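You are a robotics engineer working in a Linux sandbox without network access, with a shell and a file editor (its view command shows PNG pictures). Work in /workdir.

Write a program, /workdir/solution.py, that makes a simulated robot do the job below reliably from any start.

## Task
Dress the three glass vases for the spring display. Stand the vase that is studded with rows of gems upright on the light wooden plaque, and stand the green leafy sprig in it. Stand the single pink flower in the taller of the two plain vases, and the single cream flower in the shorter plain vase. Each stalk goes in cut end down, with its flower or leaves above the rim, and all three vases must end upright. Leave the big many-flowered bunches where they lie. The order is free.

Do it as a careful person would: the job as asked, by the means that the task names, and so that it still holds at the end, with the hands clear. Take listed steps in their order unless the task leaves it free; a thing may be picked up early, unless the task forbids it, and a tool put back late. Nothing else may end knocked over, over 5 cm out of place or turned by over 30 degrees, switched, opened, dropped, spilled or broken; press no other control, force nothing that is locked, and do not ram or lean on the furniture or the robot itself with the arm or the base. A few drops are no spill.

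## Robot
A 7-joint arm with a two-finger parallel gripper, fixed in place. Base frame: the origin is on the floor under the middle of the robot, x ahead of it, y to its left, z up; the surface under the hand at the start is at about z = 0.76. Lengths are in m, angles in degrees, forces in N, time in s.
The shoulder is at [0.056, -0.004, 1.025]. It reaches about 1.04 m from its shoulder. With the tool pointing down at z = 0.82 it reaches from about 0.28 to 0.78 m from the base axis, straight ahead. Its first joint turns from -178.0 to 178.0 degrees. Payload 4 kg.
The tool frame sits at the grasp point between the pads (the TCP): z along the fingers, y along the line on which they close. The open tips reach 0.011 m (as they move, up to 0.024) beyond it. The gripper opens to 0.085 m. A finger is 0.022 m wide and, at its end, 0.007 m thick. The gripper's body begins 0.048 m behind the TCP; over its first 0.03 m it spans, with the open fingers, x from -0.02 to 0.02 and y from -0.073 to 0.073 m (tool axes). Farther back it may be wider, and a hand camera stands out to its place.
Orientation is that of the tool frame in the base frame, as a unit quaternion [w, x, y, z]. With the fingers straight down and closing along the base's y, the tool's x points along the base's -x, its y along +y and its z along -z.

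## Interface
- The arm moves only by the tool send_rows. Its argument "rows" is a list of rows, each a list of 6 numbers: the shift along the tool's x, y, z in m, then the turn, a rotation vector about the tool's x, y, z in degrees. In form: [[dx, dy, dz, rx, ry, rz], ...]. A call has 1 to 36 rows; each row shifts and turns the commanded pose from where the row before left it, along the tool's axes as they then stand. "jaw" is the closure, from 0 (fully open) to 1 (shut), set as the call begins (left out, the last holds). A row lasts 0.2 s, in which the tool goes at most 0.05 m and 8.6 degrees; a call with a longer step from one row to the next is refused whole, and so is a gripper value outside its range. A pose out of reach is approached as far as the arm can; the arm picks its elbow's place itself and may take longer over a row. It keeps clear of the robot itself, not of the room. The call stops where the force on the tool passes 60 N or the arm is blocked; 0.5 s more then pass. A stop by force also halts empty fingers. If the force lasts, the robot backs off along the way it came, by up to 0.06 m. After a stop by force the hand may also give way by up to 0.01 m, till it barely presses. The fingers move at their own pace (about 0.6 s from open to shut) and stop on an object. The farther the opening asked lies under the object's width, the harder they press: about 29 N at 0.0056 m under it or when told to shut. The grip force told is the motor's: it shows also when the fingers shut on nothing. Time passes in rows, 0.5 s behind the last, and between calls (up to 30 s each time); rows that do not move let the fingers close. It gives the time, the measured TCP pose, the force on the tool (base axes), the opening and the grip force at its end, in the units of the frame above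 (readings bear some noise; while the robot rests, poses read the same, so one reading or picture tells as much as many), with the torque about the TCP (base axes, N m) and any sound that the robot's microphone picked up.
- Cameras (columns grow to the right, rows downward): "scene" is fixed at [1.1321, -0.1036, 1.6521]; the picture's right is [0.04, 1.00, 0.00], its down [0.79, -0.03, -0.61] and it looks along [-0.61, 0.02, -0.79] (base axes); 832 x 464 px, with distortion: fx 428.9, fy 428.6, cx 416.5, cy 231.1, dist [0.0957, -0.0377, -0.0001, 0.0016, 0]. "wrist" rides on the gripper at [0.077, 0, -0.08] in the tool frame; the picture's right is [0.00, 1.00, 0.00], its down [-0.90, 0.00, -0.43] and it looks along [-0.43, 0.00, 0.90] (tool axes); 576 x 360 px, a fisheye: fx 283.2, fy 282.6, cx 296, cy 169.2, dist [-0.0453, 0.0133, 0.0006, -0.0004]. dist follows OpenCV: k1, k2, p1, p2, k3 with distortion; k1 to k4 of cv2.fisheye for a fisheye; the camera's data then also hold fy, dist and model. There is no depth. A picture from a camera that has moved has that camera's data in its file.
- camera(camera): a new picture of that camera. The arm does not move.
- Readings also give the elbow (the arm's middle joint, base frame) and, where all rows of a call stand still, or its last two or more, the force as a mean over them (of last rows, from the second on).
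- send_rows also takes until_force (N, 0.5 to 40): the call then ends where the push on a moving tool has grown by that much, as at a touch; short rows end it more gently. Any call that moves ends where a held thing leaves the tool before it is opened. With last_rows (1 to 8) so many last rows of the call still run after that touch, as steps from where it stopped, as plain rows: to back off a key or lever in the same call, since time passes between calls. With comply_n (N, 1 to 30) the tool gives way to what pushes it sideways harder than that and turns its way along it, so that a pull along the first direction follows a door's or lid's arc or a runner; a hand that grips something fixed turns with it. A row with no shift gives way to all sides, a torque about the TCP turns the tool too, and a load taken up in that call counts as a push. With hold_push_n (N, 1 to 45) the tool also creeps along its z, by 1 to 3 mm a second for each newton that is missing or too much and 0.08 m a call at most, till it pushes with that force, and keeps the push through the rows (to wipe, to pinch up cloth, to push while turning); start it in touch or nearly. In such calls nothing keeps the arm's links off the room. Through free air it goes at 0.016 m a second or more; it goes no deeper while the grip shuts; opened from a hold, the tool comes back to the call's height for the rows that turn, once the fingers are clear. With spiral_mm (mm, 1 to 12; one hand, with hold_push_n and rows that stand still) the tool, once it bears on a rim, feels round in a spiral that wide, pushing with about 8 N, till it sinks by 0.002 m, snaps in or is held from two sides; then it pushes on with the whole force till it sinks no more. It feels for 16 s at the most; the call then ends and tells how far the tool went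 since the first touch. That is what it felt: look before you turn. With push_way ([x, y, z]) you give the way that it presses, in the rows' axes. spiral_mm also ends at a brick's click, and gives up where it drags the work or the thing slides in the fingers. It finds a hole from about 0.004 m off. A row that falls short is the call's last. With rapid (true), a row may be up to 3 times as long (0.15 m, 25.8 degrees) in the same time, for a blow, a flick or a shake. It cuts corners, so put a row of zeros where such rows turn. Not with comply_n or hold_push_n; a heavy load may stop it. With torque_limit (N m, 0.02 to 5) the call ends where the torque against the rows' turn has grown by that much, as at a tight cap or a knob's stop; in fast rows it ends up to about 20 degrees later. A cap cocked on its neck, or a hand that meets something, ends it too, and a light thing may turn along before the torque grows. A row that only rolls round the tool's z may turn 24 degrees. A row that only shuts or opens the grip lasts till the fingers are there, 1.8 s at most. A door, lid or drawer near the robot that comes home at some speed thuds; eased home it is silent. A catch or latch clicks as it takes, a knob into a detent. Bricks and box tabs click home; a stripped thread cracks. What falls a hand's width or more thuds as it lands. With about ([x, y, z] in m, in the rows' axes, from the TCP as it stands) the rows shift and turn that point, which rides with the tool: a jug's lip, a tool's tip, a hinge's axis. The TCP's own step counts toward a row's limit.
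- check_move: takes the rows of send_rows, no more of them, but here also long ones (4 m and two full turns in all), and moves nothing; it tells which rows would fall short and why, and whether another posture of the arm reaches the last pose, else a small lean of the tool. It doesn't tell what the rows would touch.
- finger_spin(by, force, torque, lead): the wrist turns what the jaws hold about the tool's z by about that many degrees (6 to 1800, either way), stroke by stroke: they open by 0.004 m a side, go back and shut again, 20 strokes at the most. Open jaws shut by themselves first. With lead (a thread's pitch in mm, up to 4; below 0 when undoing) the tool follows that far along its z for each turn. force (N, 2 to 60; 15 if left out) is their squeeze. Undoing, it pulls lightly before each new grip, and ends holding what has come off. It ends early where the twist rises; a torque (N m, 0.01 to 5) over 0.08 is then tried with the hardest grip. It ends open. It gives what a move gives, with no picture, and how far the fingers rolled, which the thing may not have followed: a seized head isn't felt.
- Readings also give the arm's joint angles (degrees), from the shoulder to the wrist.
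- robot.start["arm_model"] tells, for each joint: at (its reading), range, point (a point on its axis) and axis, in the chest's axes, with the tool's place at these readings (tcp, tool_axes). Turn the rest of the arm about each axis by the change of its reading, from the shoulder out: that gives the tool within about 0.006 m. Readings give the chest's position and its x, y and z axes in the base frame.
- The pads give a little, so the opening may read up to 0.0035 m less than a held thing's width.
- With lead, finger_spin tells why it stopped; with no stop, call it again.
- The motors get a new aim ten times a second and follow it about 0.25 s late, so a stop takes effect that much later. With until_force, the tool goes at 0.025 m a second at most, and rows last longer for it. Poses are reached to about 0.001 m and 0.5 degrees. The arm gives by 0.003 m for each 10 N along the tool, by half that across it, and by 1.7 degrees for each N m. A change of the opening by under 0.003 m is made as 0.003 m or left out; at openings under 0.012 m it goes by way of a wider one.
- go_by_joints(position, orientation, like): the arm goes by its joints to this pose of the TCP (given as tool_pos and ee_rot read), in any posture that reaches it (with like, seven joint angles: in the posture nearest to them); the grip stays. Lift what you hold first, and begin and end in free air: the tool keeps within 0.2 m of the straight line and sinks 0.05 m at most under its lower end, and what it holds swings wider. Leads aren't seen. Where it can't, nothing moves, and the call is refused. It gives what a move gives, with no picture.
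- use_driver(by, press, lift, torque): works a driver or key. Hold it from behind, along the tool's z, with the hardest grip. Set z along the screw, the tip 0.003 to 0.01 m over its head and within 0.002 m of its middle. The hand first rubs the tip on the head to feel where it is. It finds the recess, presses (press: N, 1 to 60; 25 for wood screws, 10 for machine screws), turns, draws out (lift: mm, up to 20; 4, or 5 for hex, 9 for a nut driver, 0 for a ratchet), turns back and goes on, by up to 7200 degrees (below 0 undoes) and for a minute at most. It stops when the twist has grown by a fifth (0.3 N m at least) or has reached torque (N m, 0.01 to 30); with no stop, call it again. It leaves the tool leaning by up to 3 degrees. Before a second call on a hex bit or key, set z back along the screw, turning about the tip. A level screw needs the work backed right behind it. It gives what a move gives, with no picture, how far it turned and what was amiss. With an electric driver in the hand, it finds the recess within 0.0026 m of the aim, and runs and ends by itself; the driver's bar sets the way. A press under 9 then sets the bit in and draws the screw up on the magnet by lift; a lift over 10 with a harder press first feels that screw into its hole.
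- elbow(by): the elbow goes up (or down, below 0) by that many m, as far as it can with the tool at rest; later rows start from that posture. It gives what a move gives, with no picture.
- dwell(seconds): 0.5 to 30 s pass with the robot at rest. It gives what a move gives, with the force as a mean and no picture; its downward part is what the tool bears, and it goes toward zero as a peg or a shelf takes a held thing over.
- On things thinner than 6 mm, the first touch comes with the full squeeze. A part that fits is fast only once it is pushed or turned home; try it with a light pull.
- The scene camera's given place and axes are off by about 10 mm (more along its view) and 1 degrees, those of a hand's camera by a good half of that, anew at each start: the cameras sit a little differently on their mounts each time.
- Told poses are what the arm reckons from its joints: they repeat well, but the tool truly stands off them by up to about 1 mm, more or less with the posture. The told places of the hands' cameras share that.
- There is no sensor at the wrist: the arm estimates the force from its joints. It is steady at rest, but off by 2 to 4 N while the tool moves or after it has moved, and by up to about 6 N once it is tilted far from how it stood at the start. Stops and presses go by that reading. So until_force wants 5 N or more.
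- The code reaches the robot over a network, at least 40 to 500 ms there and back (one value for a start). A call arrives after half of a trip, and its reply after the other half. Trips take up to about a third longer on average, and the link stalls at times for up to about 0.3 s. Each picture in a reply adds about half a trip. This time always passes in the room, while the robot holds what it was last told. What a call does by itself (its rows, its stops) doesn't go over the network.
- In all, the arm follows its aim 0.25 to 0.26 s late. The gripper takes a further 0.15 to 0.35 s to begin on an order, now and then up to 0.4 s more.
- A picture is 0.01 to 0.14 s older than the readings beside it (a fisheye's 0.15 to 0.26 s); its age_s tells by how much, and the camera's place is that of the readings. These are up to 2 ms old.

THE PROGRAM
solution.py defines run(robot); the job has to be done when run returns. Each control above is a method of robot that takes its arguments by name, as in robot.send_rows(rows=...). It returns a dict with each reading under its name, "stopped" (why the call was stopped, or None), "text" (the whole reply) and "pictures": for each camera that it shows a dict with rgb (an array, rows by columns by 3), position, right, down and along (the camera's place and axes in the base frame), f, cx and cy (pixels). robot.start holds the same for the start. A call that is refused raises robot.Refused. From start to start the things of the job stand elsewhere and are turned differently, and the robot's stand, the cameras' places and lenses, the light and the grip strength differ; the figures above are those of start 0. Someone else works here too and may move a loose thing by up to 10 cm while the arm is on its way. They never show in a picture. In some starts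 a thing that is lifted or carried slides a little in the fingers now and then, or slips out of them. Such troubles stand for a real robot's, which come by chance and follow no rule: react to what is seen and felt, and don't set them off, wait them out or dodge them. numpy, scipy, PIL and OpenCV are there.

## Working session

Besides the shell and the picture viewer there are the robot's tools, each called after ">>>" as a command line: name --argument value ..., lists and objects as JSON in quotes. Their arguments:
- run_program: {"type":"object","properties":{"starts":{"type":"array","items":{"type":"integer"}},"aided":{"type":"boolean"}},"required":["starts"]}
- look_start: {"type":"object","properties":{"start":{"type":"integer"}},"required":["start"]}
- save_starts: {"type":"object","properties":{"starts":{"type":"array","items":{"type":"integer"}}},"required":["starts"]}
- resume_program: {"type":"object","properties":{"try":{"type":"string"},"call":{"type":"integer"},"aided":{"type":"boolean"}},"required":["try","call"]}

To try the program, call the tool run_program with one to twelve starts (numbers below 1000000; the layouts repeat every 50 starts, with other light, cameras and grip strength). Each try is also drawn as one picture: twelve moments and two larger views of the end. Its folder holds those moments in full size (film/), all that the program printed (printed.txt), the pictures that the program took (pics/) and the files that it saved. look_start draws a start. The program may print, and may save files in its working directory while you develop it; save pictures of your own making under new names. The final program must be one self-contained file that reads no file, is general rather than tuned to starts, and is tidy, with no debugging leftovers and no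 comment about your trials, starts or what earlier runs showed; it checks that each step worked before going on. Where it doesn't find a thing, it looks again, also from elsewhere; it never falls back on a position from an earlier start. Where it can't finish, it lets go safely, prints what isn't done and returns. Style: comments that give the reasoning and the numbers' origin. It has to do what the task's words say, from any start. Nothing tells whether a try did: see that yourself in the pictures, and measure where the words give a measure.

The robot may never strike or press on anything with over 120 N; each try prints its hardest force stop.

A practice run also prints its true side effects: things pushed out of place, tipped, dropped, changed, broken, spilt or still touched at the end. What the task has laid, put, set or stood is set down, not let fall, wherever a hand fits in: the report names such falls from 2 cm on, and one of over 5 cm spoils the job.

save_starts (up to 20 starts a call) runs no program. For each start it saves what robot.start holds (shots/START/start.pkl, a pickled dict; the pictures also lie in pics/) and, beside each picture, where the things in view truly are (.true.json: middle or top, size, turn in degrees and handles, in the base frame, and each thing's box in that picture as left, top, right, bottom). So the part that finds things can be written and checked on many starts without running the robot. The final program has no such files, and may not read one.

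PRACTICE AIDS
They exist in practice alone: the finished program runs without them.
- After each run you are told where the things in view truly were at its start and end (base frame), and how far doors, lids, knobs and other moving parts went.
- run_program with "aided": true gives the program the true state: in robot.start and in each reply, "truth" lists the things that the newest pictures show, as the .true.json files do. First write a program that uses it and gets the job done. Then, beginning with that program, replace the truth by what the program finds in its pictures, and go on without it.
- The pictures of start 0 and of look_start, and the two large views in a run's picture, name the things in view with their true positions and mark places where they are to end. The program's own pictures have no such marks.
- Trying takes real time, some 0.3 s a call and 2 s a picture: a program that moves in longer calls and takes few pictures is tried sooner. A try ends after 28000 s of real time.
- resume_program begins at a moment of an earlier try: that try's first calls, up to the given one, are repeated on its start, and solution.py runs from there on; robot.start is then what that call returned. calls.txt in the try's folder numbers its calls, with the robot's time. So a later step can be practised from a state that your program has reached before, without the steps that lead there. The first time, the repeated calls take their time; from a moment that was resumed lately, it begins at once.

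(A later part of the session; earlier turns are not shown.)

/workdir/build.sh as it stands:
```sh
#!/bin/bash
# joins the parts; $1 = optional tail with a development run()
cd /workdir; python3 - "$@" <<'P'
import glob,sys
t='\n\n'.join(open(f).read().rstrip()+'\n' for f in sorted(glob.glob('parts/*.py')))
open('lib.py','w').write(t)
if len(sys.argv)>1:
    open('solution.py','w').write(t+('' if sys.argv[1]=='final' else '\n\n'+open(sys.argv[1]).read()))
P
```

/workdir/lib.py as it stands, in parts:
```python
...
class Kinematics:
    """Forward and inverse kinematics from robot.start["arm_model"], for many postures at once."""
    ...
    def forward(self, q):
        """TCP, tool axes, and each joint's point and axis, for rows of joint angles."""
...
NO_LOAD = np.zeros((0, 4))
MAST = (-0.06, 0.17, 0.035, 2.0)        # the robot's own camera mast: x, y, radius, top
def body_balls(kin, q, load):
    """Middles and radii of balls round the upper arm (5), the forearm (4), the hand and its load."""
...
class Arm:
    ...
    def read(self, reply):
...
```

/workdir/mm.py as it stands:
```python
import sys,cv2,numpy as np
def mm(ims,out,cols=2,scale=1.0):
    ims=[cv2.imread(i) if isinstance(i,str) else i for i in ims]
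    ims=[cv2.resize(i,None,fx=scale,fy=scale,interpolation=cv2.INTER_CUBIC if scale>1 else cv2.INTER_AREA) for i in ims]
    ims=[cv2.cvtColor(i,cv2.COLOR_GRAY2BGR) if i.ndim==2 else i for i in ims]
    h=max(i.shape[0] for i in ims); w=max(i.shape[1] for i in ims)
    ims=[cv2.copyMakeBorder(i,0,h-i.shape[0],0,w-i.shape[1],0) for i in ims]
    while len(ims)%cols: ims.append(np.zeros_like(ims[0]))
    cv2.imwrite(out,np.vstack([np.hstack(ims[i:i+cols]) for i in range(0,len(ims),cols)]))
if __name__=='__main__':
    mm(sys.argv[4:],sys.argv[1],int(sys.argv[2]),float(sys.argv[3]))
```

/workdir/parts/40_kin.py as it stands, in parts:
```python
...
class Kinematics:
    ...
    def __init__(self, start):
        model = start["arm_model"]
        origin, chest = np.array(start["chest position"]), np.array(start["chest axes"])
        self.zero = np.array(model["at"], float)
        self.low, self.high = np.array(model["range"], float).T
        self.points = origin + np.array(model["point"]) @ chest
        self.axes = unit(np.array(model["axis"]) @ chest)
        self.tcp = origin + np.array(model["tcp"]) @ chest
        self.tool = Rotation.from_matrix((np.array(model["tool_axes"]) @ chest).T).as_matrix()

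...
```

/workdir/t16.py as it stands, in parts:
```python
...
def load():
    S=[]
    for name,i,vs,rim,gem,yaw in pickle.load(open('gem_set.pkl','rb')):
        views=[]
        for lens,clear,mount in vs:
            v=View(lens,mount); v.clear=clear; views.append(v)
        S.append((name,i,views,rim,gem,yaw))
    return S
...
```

>>> run_program --starts '[2,11,13,15,17,18]' --aided true

```text
start 2: the program ran to its end; ended at 542 s after 286 calls; force stops 0; side effects: none; picture: runs/012_start2/film.png
truly, at the start (base frame, m): jewelled vase middle [0.228, 0.364, 0.852], turned -173.0 degrees; wooden plaque middle [0.507, 0.19, 0.767], turned -56.0 degrees; magnolia stem middle [0.205, 0.548, 0.781], turned 134.0 degrees; magnolia stem middle [0.677, 0.108, 0.787], turned -118.0 degrees; tall vase top [0.481, 0.516, 0.777], turned 86.0 degrees; green sprig middle [0.58, -0.085, 0.781], turned -45.0 degrees; gem vase top [0.225, 0.366, 0.776], turned -173.0 degrees; table tripod middle [0.622, 0.318, 0.827], turned 53.0 degrees; tripod leg middle [0.551, 0.327, 0.786], turned to -0.0 degrees (shut 0.0, open 62.0); tripod leg middle [0.65, 0.251, 0.786], turned to -0.0 degrees (shut 0.0, open 62.0)
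truly, at the end (base frame, m): jewelled vase middle [0.504, 0.19, 0.866], turned -172.0 degrees; wooden plaque middle [0.507, 0.19, 0.767], turned -56.0 degrees; magnolia stem middle [0.485, 0.716, 0.928], turned 95.0 degrees; magnolia stem middle [0.493, 0.525, 0.934], turned -166.0 degrees; green sprig middle [0.48, 0.234, 0.942], turned -97.0 degrees; table tripod middle [0.622, 0.318, 0.827], turned 53.0 degrees; tall vase middle [0.481, 0.516, 0.873], turned 86.0 degrees; tripod leg middle [0.551, 0.327, 0.786], turned to -0.0 degrees (shut 0.0, open 62.0)
truly, parts that move: tripod leg turns from 0 (shut) to 62 (open) degrees: -0 at the start, -0 to -0 on the way, -0 at the end; tripod leg turns from 0 (shut) to 62 (open) degrees: -0 at the start, -0 to -0 on the way, -0 at the end; tripod leg turns from 0 (shut) to 62 (open) degrees: -0 at the start, -0 to -0 on the way, -0 at the end; tripod leg turns from 0 (shut) to 62 (open) degrees: -0 at the start, -0 to -0 on the way, -0 at the end; loaded glue stick slides from 0 (shut) to 95 (open) mm: 0 at the start, 0 to 0 on the way, 0 at the end; glue gun trigger turns from 0 (shut) to 20 (open) degrees: -0 at the start, -0 to -0 on the way, -0 at the end; wire stand turns from 0 (shut) to 100 (open) degrees: -0 at the start, -0 to -0 on the way, -0 at the end

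start 11: the program ran to its end; ended at 531 s after 307 calls; force stops 0; side effects: none; picture: runs/012_start11/film.png
truly, at the start (base frame, m): jewelled vase middle [0.34, -0.075, 0.852], turned -9.0 degrees; wooden plaque middle [0.408, -0.269, 0.767], turned 166.0 degrees; magnolia stem middle [0.483, 0.193, 0.781], turned 88.0 degrees; magnolia stem middle [0.505, -0.453, 0.787], turned -163.0 degrees; green sprig middle [0.338, -0.699, 0.781], turned -83.0 degrees; tall vase middle [0.675, -0.068, 0.873], turned -51.0 degrees; tripod leg middle [0.571, -0.209, 0.786], turned to -0.0 degrees (shut 0.0, open 62.0); table tripod middle [0.614, -0.266, 0.827], turned 8.0 degrees; tripod leg middle [0.686, -0.256, 0.786], turned to -0.0 degrees (shut 0.0, open 62.0); polishing cloth middle [0.628, 0.333, 0.761], its own corners [[0.521, 0.43, 0.761], [0.529, 0.233, 0.761], [0.728, 0.24, 0.761], [0.72, 0.437, 0.761]], 100% lying open; tripod leg middle [0.587, -0.332, 0.786], turned to -0.0 degrees (shut 0.0, open 62.0)
truly, at the end (base frame, m): jewelled vase middle [0.408, -0.269, 0.866], turned -6.0 degrees; wooden plaque middle [0.408, -0.269, 0.767], turned 166.0 degrees; magnolia stem middle [0.93, -0.117, 0.928], turned 7.0 degrees; magnolia stem middle [0.683, -0.081, 0.934], turned 107.0 degrees; green sprig middle [0.455, -0.249, 0.94], turned -140.0 degrees; gem vase top [0.41, -0.271, 0.79], turned -6.0 degrees; table tripod middle [0.614, -0.266, 0.827], turned 8.0 degrees; tall vase middle [0.675, -0.068, 0.873], turned -51.0 degrees; tripod leg middle [0.571, -0.209, 0.786], turned to -0.0 degrees (shut 0.0, open 62.0); tripod leg middle [0.587, -0.332, 0.786], turned to -0.0 degrees (shut 0.0, open 62.0)
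truly, parts that move: tripod leg turns from 0 (shut) to 62 (open) degrees: -0 at the start, -0 to -0 on the way, -0 at the end; tripod leg turns from 0 (shut) to 62 (open) degrees: -0 at the start, -0 to -0 on the way, -0 at the end; tripod leg turns from 0 (shut) to 62 (open) degrees: -0 at the start, -0 to -0 on the way, -0 at the end; tripod leg turns from 0 (shut) to 62 (open) degrees: -0 at the start, -0 to -0 on the way, -0 at the end; loaded glue stick slides from 0 (shut) to 95 (open) mm: 0 at the start, 0 to 0 on the way, 0 at the end; glue gun trigger turns from 0 (shut) to 20 (open) degrees: -0 at the start, -0 to -0 on the way, -0 at the end; wire stand turns from 0 (shut) to 100 (open) degrees: -0 at the start, -0 to -0 on the way, -0 at the end; glass cleaner trigger turns from 0 (shut) to 20 (open) degrees: -0 at the start, -0 to -0 on the way, -0 at the end

start 13: the program ran to its end; ended at 588 s after 333 calls; force stops 0; side effects: none; picture: runs/012_start13/film.png
truly, at the start (base frame, m): jewelled vase middle [0.374, 0.196, 0.852], turned -20.0 degrees; wooden plaque middle [0.383, 0.472, 0.767], turned -39.0 degrees; magnolia stem middle [0.205, 0.619, 0.781], turned 133.0 degrees; short vase top [0.467, 0.747, 0.777], turned -96.0 degrees; magnolia stem middle [0.678, 0.178, 0.787], turned -118.0 degrees; green sprig middle [0.58, -0.014, 0.781], turned -45.0 degrees
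truly, at the end (base frame, m): jewelled vase middle [0.377, 0.472, 0.866], turned -20.0 degrees; wooden plaque middle [0.383, 0.472, 0.767], turned -39.0 degrees; magnolia stem middle [0.478, 0.773, 0.928], turned 111.0 degrees; magnolia stem middle [0.518, 0.579, 0.934], turned 163.0 degrees; green sprig middle [0.344, 0.507, 0.94], turned -65.0 degrees; table tripod middle [0.622, 0.388, 0.827], turned 53.0 degrees; tripod leg middle [0.551, 0.397, 0.786], turned to -0.0 degrees (shut 0.0, open 62.0); tripod leg middle [0.65, 0.322, 0.786], turned to -0.0 degrees (shut 0.0, open 62.0); tall vase middle [0.503, 0.582, 0.873], turned -63.0 degrees; tripod leg middle [0.666, 0.445, 0.786], turned to -0.0 degrees (shut 0.0, open 62.0)
truly, parts that move: tripod leg turns from 0 (shut) to 62 (open) degrees: -0 at the start, -0 to -0 on the way, -0 at the end; tripod leg turns from 0 (shut) to 62 (open) degrees: -0 at the start, -0 to -0 on the way, -0 at the end; tripod leg turns from 0 (shut) to 62 (open) degrees: -0 at the start, -0 to -0 on the way, -0 at the end; tripod leg turns from 0 (shut) to 62 (open) degrees: -0 at the start, -0 to -0 on the way, -0 at the end; wire stand turns from 0 (shut) to 100 (open) degrees: -0 at the start, -0 to -0 on the way, -0 at the end; loaded glue stick slides from 0 (shut) to 95 (open) mm: 0 at the start, 0 to 0 on the way, 0 at the end

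start 15: the program ran to its end; ended at 462 s after 274 calls; force stops 0; side effects: none; picture: runs/012_start15/film.png
truly, at the start (base frame, m): jewelled vase middle [0.452, 0.052, 0.852], turned -12.0 degrees; wooden plaque middle [0.39, -0.117, 0.767], turned -39.0 degrees; magnolia stem middle [0.483, 0.193, 0.781], turned 88.0 degrees; magnolia stem middle [0.505, -0.453, 0.787], turned -163.0 degrees; tall vase top [0.864, -0.221, 0.777], turned -151.0 degrees; green sprig middle [0.3, -0.52, 0.781], turned -90.0 degrees; tripod leg middle [0.571, -0.209, 0.786], turned to -0.0 degrees (shut 0.0, open 62.0); table tripod middle [0.614, -0.266, 0.827], turned 8.0 degrees; medium vase middle [0.785, 0.111, 0.856], turned -6.0 degrees; tripod leg middle [0.686, -0.256, 0.786], turned to -0.0 degrees (shut 0.0, open 62.0); tripod leg middle [0.587, -0.332, 0.786], turned to -0.0 degrees (shut 0.0, open 62.0)
truly, at the end (base frame, m): jewelled vase middle [0.391, -0.117, 0.866], turned -15.0 degrees; wooden plaque middle [0.39, -0.117, 0.767], turned -39.0 degrees; magnolia stem middle [0.813, 0.11, 0.928], turned 53.0 degrees; magnolia stem middle [0.877, -0.216, 0.934], turned -160.0 degrees; green sprig middle [0.419, -0.102, 0.95], turned -93.0 degrees; table tripod middle [0.614, -0.266, 0.827], turned 8.0 degrees; tall vase middle [0.864, -0.221, 0.873], turned -151.0 degrees; tripod leg middle [0.686, -0.256, 0.786], turned to -0.0 degrees (shut 0.0, open 62.0); tripod leg middle [0.571, -0.209, 0.786], turned to -0.0 degrees (shut 0.0, open 62.0); tripod leg middle [0.587, -0.332, 0.786], turned to -0.0 degrees (shut 0.0, open 62.0); poster board middle [0.886, -0.153, 0.76], turned -90.0 degrees; narrow marbled block middle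 [0.963, -0.265, 0.771], turned -88.0 degrees
truly, parts that move: tripod leg turns from 0 (shut) to 62 (open) degrees: -0 at the start, -0 to -0 on the way, -0 at the end; tripod leg turns from 0 (shut) to 62 (open) degrees: -0 at the start, -0 to -0 on the way, -0 at the end; tripod leg turns from 0 (shut) to 62 (open) degrees: -0 at the start, -0 to -0 on the way, -0 at the end; tripod leg turns from 0 (shut) to 62 (open) degrees: -0 at the start, -0 to -0 on the way, -0 at the end; loaded glue stick slides from 0 (shut) to 95 (open) mm: 0 at the start, 0 to 0 on the way, 0 at the end; glue gun trigger turns from 0 (shut) to 20 (open) degrees: -0 at the start, -0 to -0 on the way, -0 at the end; wire stand turns from 0 (shut) to 100 (open) degrees: -0 at the start, -0 to -0 on the way, -0 at the end; outlet switch turns from -12 (shut) to 12 (open) degrees: 12 at the start, 12 to 12 on the way, 12 at the end

start 17: the program ran to its end; ended at 558 s after 282 calls; force stops 0; side effects: none; picture: runs/012_start17/film.png
truly, at the start (base frame, m): jewelled vase middle [0.237, 0.377, 0.852], turned -53.0 degrees; wooden plaque middle [0.373, 0.224, 0.767], turned 137.0 degrees; magnolia stem middle [0.205, 0.548, 0.781], turned 133.0 degrees; short vase top [0.489, 0.543, 0.777], turned -79.0 degrees; magnolia stem middle [0.678, 0.108, 0.787], turned -118.0 degrees; tall vase top [0.643, 0.595, 0.777], turned 159.0 degrees; green sprig middle [0.58, -0.085, 0.781], turned -45.0 degrees; gem vase top [0.236, 0.375, 0.776], turned -53.0 degrees; table tripod middle [0.622, 0.317, 0.827], turned 53.0 degrees; tripod leg middle [0.65, 0.251, 0.786], turned to -0.0 degrees (shut 0.0, open 62.0); tripod leg middle [0.551, 0.327, 0.786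], turned to -0.0 degrees (shut 0.0, open 62.0); tripod leg middle [0.666, 0.374, 0.786], turned to -0.0 degrees (shut 0.0, open 62.0); medium vase middle [0.489, 0.543, 0.856], turned -79.0 degrees
truly, at the end (base frame, m): jewelled vase middle [0.374, 0.227, 0.866], turned -51.0 degrees; wooden plaque middle [0.373, 0.224, 0.767], turned 137.0 degrees; magnolia stem middle [0.487, 0.571, 0.929], turned 139.0 degrees; magnolia stem middle [0.64, 0.61, 0.934], turned -104.0 degrees; green sprig middle [0.334, 0.237, 0.946], turned -64.0 degrees; table tripod middle [0.622, 0.317, 0.827], turned 53.0 degrees; tripod leg middle [0.666, 0.374, 0.786], turned to -0.0 degrees (shut 0.0, open 62.0); tripod leg middle [0.65, 0.251, 0.786], turned to -0.0 degrees (shut 0.0, open 62.0); tripod leg middle [0.551, 0.327, 0.786], turned to -0.0 degrees (shut 0.0, open 62.0); tall vase middle [0.643, 0.595, 0.873], turned 159.0 degrees; medium vase middle [0.489, 0.543, 0.856], turned -79.0 degrees
truly, parts that move: tripod leg turns from 0 (shut) to 62 (open) degrees: -0 at the start, -0 to -0 on the way, -0 at the end; tripod leg turns from 0 (shut) to 62 (open) degrees: -0 at the start, -0 to -0 on the way, -0 at the end; tripod leg turns from 0 (shut) to 62 (open) degrees: -0 at the start, -0 to -0 on the way, -0 at the end; tripod leg turns from 0 (shut) to 62 (open) degrees: -0 at the start, -0 to -0 on the way, -0 at the end; loaded glue stick slides from 0 (shut) to 95 (open) mm: 0 at the start, 0 to 0 on the way, 0 at the end; glue gun trigger turns from 0 (shut) to 20 (open) degrees: -0 at the start, -0 to -0 on the way, -0 at the end; wire stand turns from 0 (shut) to 100 (open) degrees: -0 at the start, -0 to -0 on the way, -0 at the end

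start 18: the program ran to its end; ended at 512 s after 275 calls; force stops 0; side effects: none; picture: runs/012_start18/film.png
truly, at the start (base frame, m): jewelled vase middle [0.311, 0.294, 0.852], turned -85.0 degrees; wooden plaque middle [0.441, 0.17, 0.767], turned -62.0 degrees; magnolia stem middle [0.24, 0.513, 0.781], turned 133.0 degrees; short vase top [0.742, 0.478, 0.777], turned 33.0 degrees; magnolia stem middle [0.713, 0.072, 0.787], turned -118.0 degrees; tall vase top [0.531, 0.582, 0.777], turned -148.0 degrees; green sprig middle [0.615, -0.12, 0.781], turned -45.0 degrees; gem vase top [0.309, 0.292, 0.776], turned -85.0 degrees; tripod leg middle [0.586, 0.291, 0.786], turned to -0.0 degrees (shut 0.0, open 62.0); table tripod middle [0.658, 0.282, 0.827], turned 53.0 degrees; tall vase middle [0.531, 0.582, 0.873], turned -148.0 degrees; tripod leg middle [0.685, 0.216, 0.786], turned to -0.0 degrees (shut 0.0, open 62.0); tripod leg middle [0.701, 0.339, 0.786], turned to -0.0 degrees (shut 0.0, open 62.0)
truly, at the end (base frame, m): jewelled vase middle [0.442, 0.169, 0.866], turned -83.0 degrees; wooden plaque middle [0.441, 0.17, 0.767], turned -62.0 degrees; magnolia stem middle [0.76, 0.501, 0.929], turned 95.0 degrees; short vase top [0.742, 0.478, 0.777], turned 33.0 degrees; magnolia stem middle [0.537, 0.596, 0.934], turned -137.0 degrees; tall vase top [0.531, 0.582, 0.777], turned -148.0 degrees; green sprig middle [0.413, 0.199, 0.945], turned -91.0 degrees; gem vase top [0.441, 0.167, 0.79], turned -83.0 degrees; tall vase middle [0.531, 0.582, 0.873], turned -148.0 degrees; medium vase middle [0.742, 0.478, 0.856], turned 33.0 degrees; table tripod middle [0.658, 0.282, 0.827], turned 53.0 degrees; tripod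 leg middle [0.586, 0.291, 0.786], turned to -0.0 degrees (shut 0.0, open 62.0); tripod leg middle [0.701, 0.339, 0.786], turned to -0.0 degrees (shut 0.0, open 62.0); tripod leg middle [0.685, 0.216, 0.786], turned to -0.0 degrees (shut 0.0, open 62.0); poster board middle [0.77, 0.554, 0.76], turned -45.0 degrees
truly, parts that move: tripod leg turns from 0 (shut) to 62 (open) degrees: -0 at the start, -0 to -0 on the way, -0 at the end; tripod leg turns from 0 (shut) to 62 (open) degrees: -0 at the start, -0 to -0 on the way, -0 at the end; tripod leg turns from 0 (shut) to 62 (open) degrees: -0 at the start, -0 to -0 on the way, -0 at the end; tripod leg turns from 0 (shut) to 62 (open) degrees: -0 at the start, -0 to -0 on the way, -0 at the end; loaded glue stick slides from 0 (shut) to 95 (open) mm: 0 at the start, 0 to 0 on the way, 0 at the end; glue gun trigger turns from 0 (shut) to 20 (open) degrees: -0 at the start, -0 to -0 on the way, -0 at the end; wire stand turns from 0 (shut) to 100 (open) degrees: -0 at the start, -0 to -0 on the way, -0 at the end
```

```bash
cd /workdir; python3 sumr.py 012; cat > t21.py <<'E'
from dv import *
np.set_printoptions(linewidth=200,suppress=True)
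ok=[]
for path in sorted(glob.glob('runs/01[2-9]*/hops.pkl')):
    hops,st=pickle.load(open(path,'rb')); kin=Kinematics(st)
    for n,q0,like,q1,dt,hold in hops:
        like=np.array(like); steps=np.linspace(q0,like,12); M,r=body_balls(kin,steps,NO_LOAD)
        mast=(np.hypot(M[...,0]-MAST[0],M[...,1]-MAST[1])-r-MAST[2]); own=(np.linalg.norm(M[:, 9:, None] - M[:, None, :3], axis=3) - r[9:, None] - 0.06).min()
        base=(np.hypot(M[:,7:,0]-0.056,M[:,7:,1])-r[7:]).min()
        J=kin.forward(steps)[2]; 
        info='mast %.3f(%d) own %.3f axis %.3f minz %.2f elbowx %.2f'%(mast.min(),mast.min(0).argmin(),own,base,(M[:,9:,2]-r[9:]).min(),J[:,3,0].min())
        tag='REF' if q1 is None else 'OFF' if np.abs(np.array(q1)-like).max()>8 else 'SLOW' if dt>2.0+np.abs(like-q0).max()/20 else None
        if tag: print(tag,path[5:17],n,np.round(q0).astype(int),np.round(like).astype(int),'' if tag!='OFF' else np.round(q1).astype(int),'%.1fs'%dt,hold,info)
        else: ok.append((mast.min(),own,base,dt,np.abs(like-q0).max()))
ok=np.array(ok); print(len(ok),np.round(np.percentile(ok,[0,1,5,50,100],axis=0),3))
E
python3 t21.py
```

```text
012_start2 gem [-0.004, 0.276, -0.005] swivel min 0.72 moves [-10, -19] rim min 0.45 home [(0, 0), (0, 1), (1, 2)] refused 1
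012_start11 gem [-0.01, 0.008, 0.233] swivel min 0.56 moves [-55, -15] rim min 0.49 home [(1, 2), (0, 0), (1, 1)] refused 0
     52 [214 372s] SETBACK the sprig is no longer where it was
     MOVED 51    shows sprig [ 0.013 -0.078  0.   ]
012_start13 gem [0.016, 0.011, 0.267] swivel min 0.72 moves [-12] rim min 0.54 home [(0, 0), (0, 1), (1, 2)] refused 3
     53 [210 386s] SETBACK the sprig is no longer where it was
     call 248 go_by_joints stopped: the held thing left the tool; the commanded pose is now the measured one ['heard: thud']
     63 [249 446s] SETBACK the sprig slipped out of the fingers   
     MOVED 52    shows sprig [0.07  0.007 0.   ]
012_start15 gem [0.034, 0.001, 0.257] swivel min 0.74 moves [] rim min 0.66 home [(0, 1), (1, 2), (1, -1)] refused 0
012_start17 gem [0.002, 0.003, 0.257] swivel min 0.74 moves [] rim min 0.54 home [(0, 0), (0, 0), (1, 0)] refused 2
012_start18 gem [0.011, 0.026, 0.256] swivel min 0.56 moves [-19, -52, -13] rim min 0.61 home [(0, 0), (0, 2), (1, 1)] refused 0
OFF 012_start11/ 9 [-66   3  -4  79 -18  82  48] [-36   0  -4  87   4  73  -1] [-49   0 -16  86   4  72  -1] 3.6s None mast 0.112(0) own 0.266 axis 0.133 minz 1.15 elbowx 0.06
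OFF 012_start11/ 13 [-10  -2  -6  88   5  71  -4] [  3  -1   7  83 -16  79  41] [ -8  -1  -5  83 -16  79  41] 3.2s None mast 0.109(4) own 0.263 axis 0.120 minz 1.15 elbowx 0.05
OFF 012_start11/ 15 [ -8  -1  -5  83 -16  79  41] [16  0 -6 86  1 73  1] [  4   0 -18  86   1  73   1] 3.0s None mast 0.111(4) own 0.267 axis 0.122 minz 1.16 elbowx 0.05
OFF 012_start11/ 16 [  4   0 -18  86   1  73   1] [ 40   0  -8  89  19  66 -39] [ 18   1 -30  88  19  67 -40] 2.9s None mast 0.113(5) own 0.268 axis 0.129 minz 1.15 elbowx 0.06
OFF 012_start11/ 47 [-33   7  -3 100 -27  86  79] [  1   1  -4 102  -2  89  73] [ -8   1 -12 102  -2  88  73] 2.1s None mast 0.115(0) own 0.128 axis 0.134 minz 1.04 elbowx 0.07
OFF 012_start11/ 198 [-32   5  10 102  -4  80 -88] [-64   0  12 100 -27  78 -93] [-49   0  27 100 -26  78 -93] 2.0s None mast 0.112(0) own 0.165 axis 0.130 minz 1.02 elbowx 0.06
OFF 012_start11/ 238 [-82  52   4  34  25  42  10] [-74  54  14  35  67   3   8] [-74  54  17  36  58   3  14] 3.0s None mast 0.111(0) own 0.393 axis 0.458 minz 1.12 elbowx 0.10
OFF 012_start11/ 283 [ 25  14   0 107  43  84 -79] [  5   2   1 107  29  84 -82] [ 13   2   9 107  28  84 -82] 2.1s None mast 0.118(0) own 0.164 axis 0.137 minz 1.02 elbowx 0.07
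OFF 012_start11/ 286 [-37  -6  10 104  -6  80 -90] [-64   0  12 100 -27  78 -93] [-50   0  26 100 -26  78 -93] 1.8s None mast 0.078(4) own 0.156 axis 0.091 minz 1.07 elbowx 0.02
OFF 012_start11/ 289 [-50   0  26 100 -26  78 -93] [-15   1  15  63 -11  65 -83] [-25   2   4  63 -10  65 -83] 3.0s None mast 0.114(0) own 0.209 axis 0.125 minz 1.09 elbowx 0.06
OFF 012_start13/ 8 [  8  -1   6  83 -16  79  40] [33  0  2 87  7 73 -9] [ 22   0  -9  86   7  74 -10] 3.7s None mast 0.114(4) own 0.263 axis 0.122 minz 1.15 elbowx 0.05
OFF 012_start13/ 12 [ 54   2  -6  85   8  72 -13] [ 64   2   4  79 -14  77  33] [ 52   3  -9  79 -12  77  32] 3.2s None mast 0.097(5) own 0.273 axis 0.143 minz 1.15 elbowx 0.07
SLOW 012_start13/ 25 [-11  30  -2  46  -9  76  19] [19 32 -8 44  8 79 29]  3.5s None mast 0.117(0) own 0.376 axis 0.336 minz 1.15 elbowx 0.26
SLOW 012_start13/ 29 [ 78  37 -19  41  41  84  48] [ 66  17   3  71  -1  57 104]  4.9s None mast 0.064(2) own 0.324 axis 0.254 minz 1.14 elbowx 0.12
REF 012_start13/ 167 [ 54  42   5  47 -63  -6  47] [ 66  40   7  54 -86 -42  57]  0.0s pink flower mast 0.092(2) own 0.362 axis 0.400 minz 1.28 elbowx 0.18
OFF 012_start13/ 248 [ -2  36  -4  50   2  94 137] [  4  30 -26  61 -41  93 126] [  0  34 -13  54 -10  93 132] 1.9s sprig mast 0.117(0) own 0.293 axis 0.332 minz 1.06 elbowx 0.27
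REF 012_start13/ 314 [ 39  14   4  75 -21  74  42] [77  6 14 56  4 71 19]  0.0s None mast 0.081(5) own 0.307 axis 0.152 minz 1.14 elbowx 0.08
REF 012_start13/ 314 [ 39  14   4  75 -21  74  42] [72 10 -3 60 21 58  8]  0.0s None mast 0.073(5) own 0.307 axis 0.190 minz 1.14 elbowx 0.09
SLOW 012_start13/ 315 [ 39  14   4  75 -21  74  42] [ 52   3 -11  66 -14  77  46]  2.7s None mast 0.098(5) own 0.307 axis 0.138 minz 1.14 elbowx 0.08
OFF 012_start15/ 9 [-60   2  -5  80 -18  81  48] [-31   0  -4  87   4  73  -2] [-44   0 -17  87   4  73  -1] 3.5s None mast 0.112(0) own 0.265 axis 0.130 minz 1.15 elbowx 0.06
OFF 012_start15/ 13 [-7 -2 -9 89  5 71 -5] [  6  -1   4  83 -16  79  41] [ -6  -1  -8  83 -16  79  40] 3.1s None mast 0.109(4) own 0.262 axis 0.119 minz 1.15 elbowx 0.05
OFF 012_start15/ 15 [ -6  -1  -8  83 -16  79  40] [20  0 -8 86  1 73  0] [  7   0 -21  85   1  73   0] 2.9s None mast 0.111(4) own 0.267 axis 0.121 minz 1.16 elbowx 0.05
OFF 012_start15/ 37 [ 21 -10   6 115  12  28  33] [ -4   2   5 103 -19  47  36] [  5   2  14 103 -20  47  36] 2.5s None mast 0.106(4) own 0.188 axis 0.058 minz 1.08 elbowx -0.00
OFF 012_start15/ 197 [  6   8  -1 104 -16  64  36] [ 32  -1   0 103  27  87  30] [ 20   0 -11 102  27  86  30] 3.0s None mast 0.118(0) own 0.168 axis 0.123 minz 1.00 elbowx 0.06
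OFF 012_start15/ 199 [ 20   0 -11 102  27  86  30] [-10   1  -8 101   9  87  12] [  3   0   6 102   9  87  12] 2.3s None mast 0.117(0) own 0.160 axis 0.122 minz 1.05 elbowx 0.06
OFF 012_start17/ 9 [-12  -1 -10  82 -16  79  41] [21  0 -6 87  7 73 -9] [  3   0 -25  87   7  73  -9] 3.7s None mast 0.112(4) own 0.263 axis 0.123 minz 1.15 elbowx 0.05
OFF 012_start17/ 10 [  3   0 -25  87   7  73  -9] [ 54   1  -3  91  29  68 -59] [ 40   2 -18  91  30  68 -59] 3.4s None mast 0.103(5) own 0.263 axis 0.130 minz 1.15 elbowx 0.06
OFF 012_start17/ 13 [ 38   2 -19  85   9  72 -14] [ 49   2  -9  80 -13  77  33] [ 36   3 -22  79 -12  77  32] 3.1s None mast 0.105(5) own 0.272 axis 0.141 minz 1.15 elbowx 0.07
REF 012_start17/ 15 [ 54   7 -30  80   8  74  -8] [ 65  11 -46  81  30  71 -50]  0.0s None mast 0.019(6) own 0.285 axis 0.167 minz 1.15 elbowx 0.09
OFF 012_start17/ 50 [ 40 -59 -30  60 -13  29  25] [ 17 -64 -41  72 -20  62  15] [ 32 -43 -75  72  32  65 -20] 3.2s None mast 0.111(1) own 0.318 axis 0.318 minz 1.39 elbowx -0.30
OFF 012_start17/ 53 [ -6 -68 -54  85 -26  95   3] [ 24 -78 -42  75 -17  94  18] [ 36 -56 -78  75  16  92 -14] 3.2s None mast 0.054(11) own 0.203 axis 0.292 minz 1.11 elbowx -0.34
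OFF 012_start17/ 54 [ 36 -56 -78  75  16  92 -14] [ 53 -87 -30  66  -9  92  34] [ 67 -57 -95  65  47 106  -9] 2.4s None mast 0.088(9) own 0.235 axis 0.292 minz 1.21 elbowx -0.23
REF 012_start17/ 54 [ 67 -57 -95  65  47 106  -9] [ 82 -97 -18  56   0  90  49]  0.0s None mast 0.117(0) own 0.248 axis 0.304 minz 1.15 elbowx -0.07
OFF 012_start17/ 55 [ 67 -57 -95  65  47 106  -9] [ 71 -60 -65  77  37 101  14] [ 75 -48 -84  77  51 113   1] 1.8s None mast 0.117(0) own 0.223 axis 0.172 minz 1.25 elbowx -0.07
OFF 012_start17/ 64 [ 50 -38  25  76 -34  75  36] [ 90 -54  26  37 -35  60  54] [ 82 -50  48  38 -64  68  61] 2.6s None mast 0.116(0) own 0.307 axis 0.003 minz 1.49 elbowx -0.10
OFF 012_start17/ 67 [ 36 -57 -13  66 -42  74  24] [ 12 -61 -43  80 -32  77   6] [ 25 -45 -64  80   0  70 -20] 3.2s None mast 0.040(11) own 0.288 axis 0.222 minz 1.28 elbowx -0.30
OFF 012_start17/ 70 [-12 -64 -73  94 -21  80 -13] [  9 -75 -36  88 -27  51 -36] [  29  -26 -103   87   72   81 -107] 5.9s None mast 0.060(2) own 0.224 axis 0.311 minz 1.02 elbowx -0.34
OFF 012_start17/ 71 [  29  -26 -103   87   72   81 -107] [ 31 -85   1  82 -32  22 -59] [ 74 -35 -98  80 -52 -94  53] 24.9s None mast 0.006(11) own 0.276 axis 0.204 minz 1.33 elbowx -0.30
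OFF 012_start17/ 72 [ 74 -35 -98  80 -52 -94  53] [ 52 -95  39  76 -38  -8 -82] [  40  -52  117   76 -127   53  -66] 15.8s None mast 0.117(0) own 0.296 axis 0.275 minz 1.18 elbowx -0.20
OFF 012_start17/ 73 [  40  -52  117   76 -127   53  -66] [ 27 -44  80  88 -95  66 -52] [  25  -31   96   88 -108   82  -56] 2.4s None mast 0.118(0) own 0.280 axis 0.267 minz 1.18 elbowx -0.19
OFF 012_start17/ 101 [32  4 -4 98  0 87 -4] [-12   1   0 101 -28  84 -35] [  7   0  19 102 -28  84 -35] 2.6s None mast 0.117(0) own 0.173 axis 0.132 minz 1.05 elbowx 0.06
OFF 012_start18/ 5 [11  3  7 83 10 76 26] [ -9  -2   7  92  14  64 -29] [  1  -2  16  92  15  64 -30] 3.7s None mast 0.107(4) own 0.262 axis 0.118 minz 1.15 elbowx 0.04
OFF 012_start18/ 7 [  1  -2  16  92  15  64 -30] [ -1  -1   7  83 -16  79  42] [  7  -1  14  83 -16  80  42] 4.9s None mast 0.109(4) own 0.262 axis 0.118 minz 1.16 elbowx 0.04
OFF 012_start18/ 10 [20  0 -1 87  6 73 -8] [ 48   0  -2  92  29  67 -58] [ 34   1 -16  91  29  67 -58] 3.4s None mast 0.111(5) own 0.261 axis 0.128 minz 1.15 elbowx 0.06
OFF 012_start18/ 13 [ 33   1 -17  86   8  72 -12] [ 44   2  -7  80 -13  77  34] [ 32   2 -19  80 -13  77  33] 3.2s None mast 0.112(5) own 0.270 axis 0.136 minz 1.15 elbowx 0.07
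OFF 012_start2/h 5 [-22   7 -31  83  17  77  28] [-16  -2  -8  91  14  64 -30] [-28  -2 -20  91  14  64 -30] 3.8s None mast 0.105(4) own 0.263 axis 0.117 minz 1.13 elbowx 0.04
OFF 012_start2/h 7 [-28  -2 -20  91  14  64 -30] [-11  -1 -10  83 -17  79  41] [-21  -1 -20  82 -16  79  41] 4.7s None mast 0.103(4) own 0.263 axis 0.117 minz 1.16 elbowx 0.04
OFF 012_start2/h 9 [-21  -1 -20  82 -16  79  41] [ 17   0 -11  87   6  74  -9] [ -6   1 -34  86   7  74  -9] 3.6s None mast 0.111(4) own 0.263 axis 0.122 minz 1.15 elbowx 0.05
OFF 012_start2/h 13 [ 46   2 -12  85   8  72 -13] [ 56   2  -2  80 -13  77  33] [ 44   3 -15  79 -12  77  32] 3.2s None mast 0.102(5) own 0.272 axis 0.142 minz 1.15 elbowx 0.07
OFF 012_start2/h 62 [ 18 -16   7  76 -81  40  89] [  32  -43    5   52 -106    4   97] [ -24  -24   57   53 -142   48   35] 4.2s None mast 0.078(12) own 0.312 axis -0.043 minz 1.54 elbowx -0.18
OFF 012_start2/h 64 [  46  -70    1   28 -128  -32  105] [ 29 -65 -24  51 -91   4  76] [ 44 -50 -70  50 -67 -24 103] 3.9s None mast 0.118(0) own 0.367 axis 0.375 minz 1.35 elbowx -0.27
OFF 012_start2/h 136 [ 63  39  -8  55 -38  33  16] [ 60  35 -10  66 -59   0  36] [ 60  35  -9  66 -51   0  27] 2.5s cream flower mast 0.097(1) own 0.335 axis 0.368 minz 1.16 elbowx 0.18
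REF 012_start2/h 136 [ 60  35  -9  66 -51   0  27] [ 56  32 -14  77 -79 -34  55]  0.0s cream flower mast 0.101(1) own 0.307 axis 0.340 minz 1.17 elbowx 0.18
SLOW 012_start2/h 170 [ -6  35  -2  64 -14  76  -6] [12 60 -6 31  5 90 30]  3.9s None mast 0.117(0) own 0.334 axis 0.370 minz 0.90 elbowx 0.30
OFF 012_start2/h 254 [65 -7 -6 92 27 87 64] [32  2 -4 95  3 86 67] [48  1 13 96  3 86 68] 2.6s None mast 0.073(7) own 0.177 axis 0.078 minz 1.08 elbowx 0.04
OFF 012_start2/h 260 [ -3  10  -4  98 -20  84  70] [34  1 -2 95  3 86 67] [ 25   2 -11  95   4  86  67] 2.3s None mast 0.117(0) own 0.177 axis 0.141 minz 1.03 elbowx 0.07
OFF 012_start2/h 263 [65 -7 -5 92 27 87 64] [32  1 -3 95  3 86 67] [48  1 13 96  3 86 68] 2.7s None mast 0.072(7) own 0.177 axis 0.076 minz 1.08 elbowx 0.04
683 [[ 0.01   0.057 -0.055  1.269  4.419]
 [ 0.042  0.084 -0.046  1.646 13.782]
 [ 0.058  0.122  0.004  1.899 20.52 ]
 [ 0.113  0.27   0.249  2.665 35.285]
 [ 0.119  0.4    0.492  5.648 80.307]]
```

```bash
cd /workdir; sed -n '60,82p' runs/012_start13/notes.txt | cut -c1-260 | sed 's/np.float64//g'; python3 - <<'E'
def sub(f,a,b,n=1):
    s=open(f).read(); assert s.count(a)==n,(f,a,s.count(a)); open(f,'w').write(s.replace(a,b))
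sub('/workdir/parts/40_kin.py','''        self.low, self.high = np.array(model["range"], float).T
''','''        self.low, self.high = np.array(model["range"], float).T
        self.low[1] = -22       # leaning back farther, the elbow would swing round behind, by the mast
''')
E
./build.sh dev_tail.py; python3 t12.py 2 17 0 11 2>&1 | tail
```

```text
59 [236 430s]    shows 87 1.0
60 [238 432s]    shows 44 1.0
61 [242 437s] gripped 0.0059 [0.4 0.4 0.8] [ -3.  50.  -5.  81.   5.  50. 136.] [0.0006 0.0001 0.018 ] [ 1.    0.01 -0.05]   TRUTH {'sprig': ([0.649,-0.007,0.781],-41.0,0)}
62 [246 441s] lifted 0.0059 INHAND [-0.022  0.018  0.005]   TRUTH {'sprig': ([0.648,-0.006,0.911],-41.0,0)}
   call 248 go_by_joints stopped: the held thing left the tool; the commanded pose is now the measured one ['heard: thud']
63 [249 446s] SETBACK the sprig slipped out of the fingers   TRUTH {'sprig': ([0.794,0.037,0.764],-60.0,168)}
64 [257 460s] plaque [0.38  0.469 0.774] 0.57
65 [257 460s] spot gem vase [([0.0, -0.001, 0.0], 0.56)]
66 [257 460s]    stalk_in [0.24 0.18] 156.0
67 [265 472s] located sprig [([[0.894, -0.11, 0.797], [0.781, 0.068, 0.794]], 0.21, 0.16, -0.0)]
68 [270 477s] located sprig [([[0.908, -0.091, 0.763], [0.788, 0.084, 0.774]], 0.212, 0.19, 0.0)]
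69 [273 484s]    shows 87 1.0
70 [275 486s]    shows 67 1.0
71 [279 492s] gripped 0.0059 [0.3 1.1 0.8] [ 11.  73.  -0.  29.  15.  74. 106.] [-0.0003 -0.0001  0.0152] [ 0.95  0.   -0.3 ]   TRUTH {'sprig': ([0.793,0.037,0.764],-61.0,168)}
72 [283 496s] lifted 0.0059 INHAND [-0.021 -0.02   0.03 ]   TRUTH {'sprig': ([0.754,0.032,0.894],-61.0,169)}
73 [287 504s] swivel 0.72 [-0.001  0.    -0.006] [ 18.  30. -17.  73. -57.  81.  95.] INHAND [-0.02  -0.02   0.031]   TRUTH {'sprig': ([0.344,0.485,1.163],-98.0,97)}
74 [287 504s] rim [-0.001  0.001  0.   ] 0.58 0.58
75 [290 510s] swivel 0.74 [0. 0. 0.] [ 17.  32. -18.  80. -58.  76. 103.] INHAND [-0.02  -0.019  0.03 ]   TRUTH {'sprig': ([0.343,0.488,1.108],-101.0,96)}
76 [290 510s] rim [-0.006  0.002  0.   ] 0.54 0.54
77 [295 521s] home True [-0.0004  0.0007  0.002 ] 0.0 [-1.6 -1.6  0.7] INHAND [-0.02  -0.019  0.03 ]   TRUTH {'sprig': ([0.346,0.482,0.958],-101.0,96)}
78 [305 541s] plaque [0.382 0.469 0.774] 0.58   TRUTH {'sprig': ([0.344,0.507,0.94],-65.0,105)}
79 [305 541s] spot gem vase [([0.001, -0.001, 0.0], 0.48)]
80 [305 541s]    stalk_in [0.69 1.  ] 124.0
2 t:f +42 r-20 ,f -32 r +0 ,f -17 r +0  | g:f +54 r-20 ,f +54 r-20 ,  NONE     0.0s
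17 t:f +32 r +0 ,f +32 r-20 ,f +47 r +0  | s:f +42 r-19 ,f +57 r-19 ,f +57 r-19  | g:f+104 r+19 ,f+104 r+19 ,  NONE     0.0s
0 t:f -49 r-20 ,f -49 r-20 ,f -49 r-20  | g:f -71 r +0 ,f -71 r +0 ,  NONE     0.0s
11 t:f +65 r+19 ,f +65 r+19 ,f -54 r +0  | g:f +93 r+19 ,f +93 r+19 ,  NONE     0.0s
```

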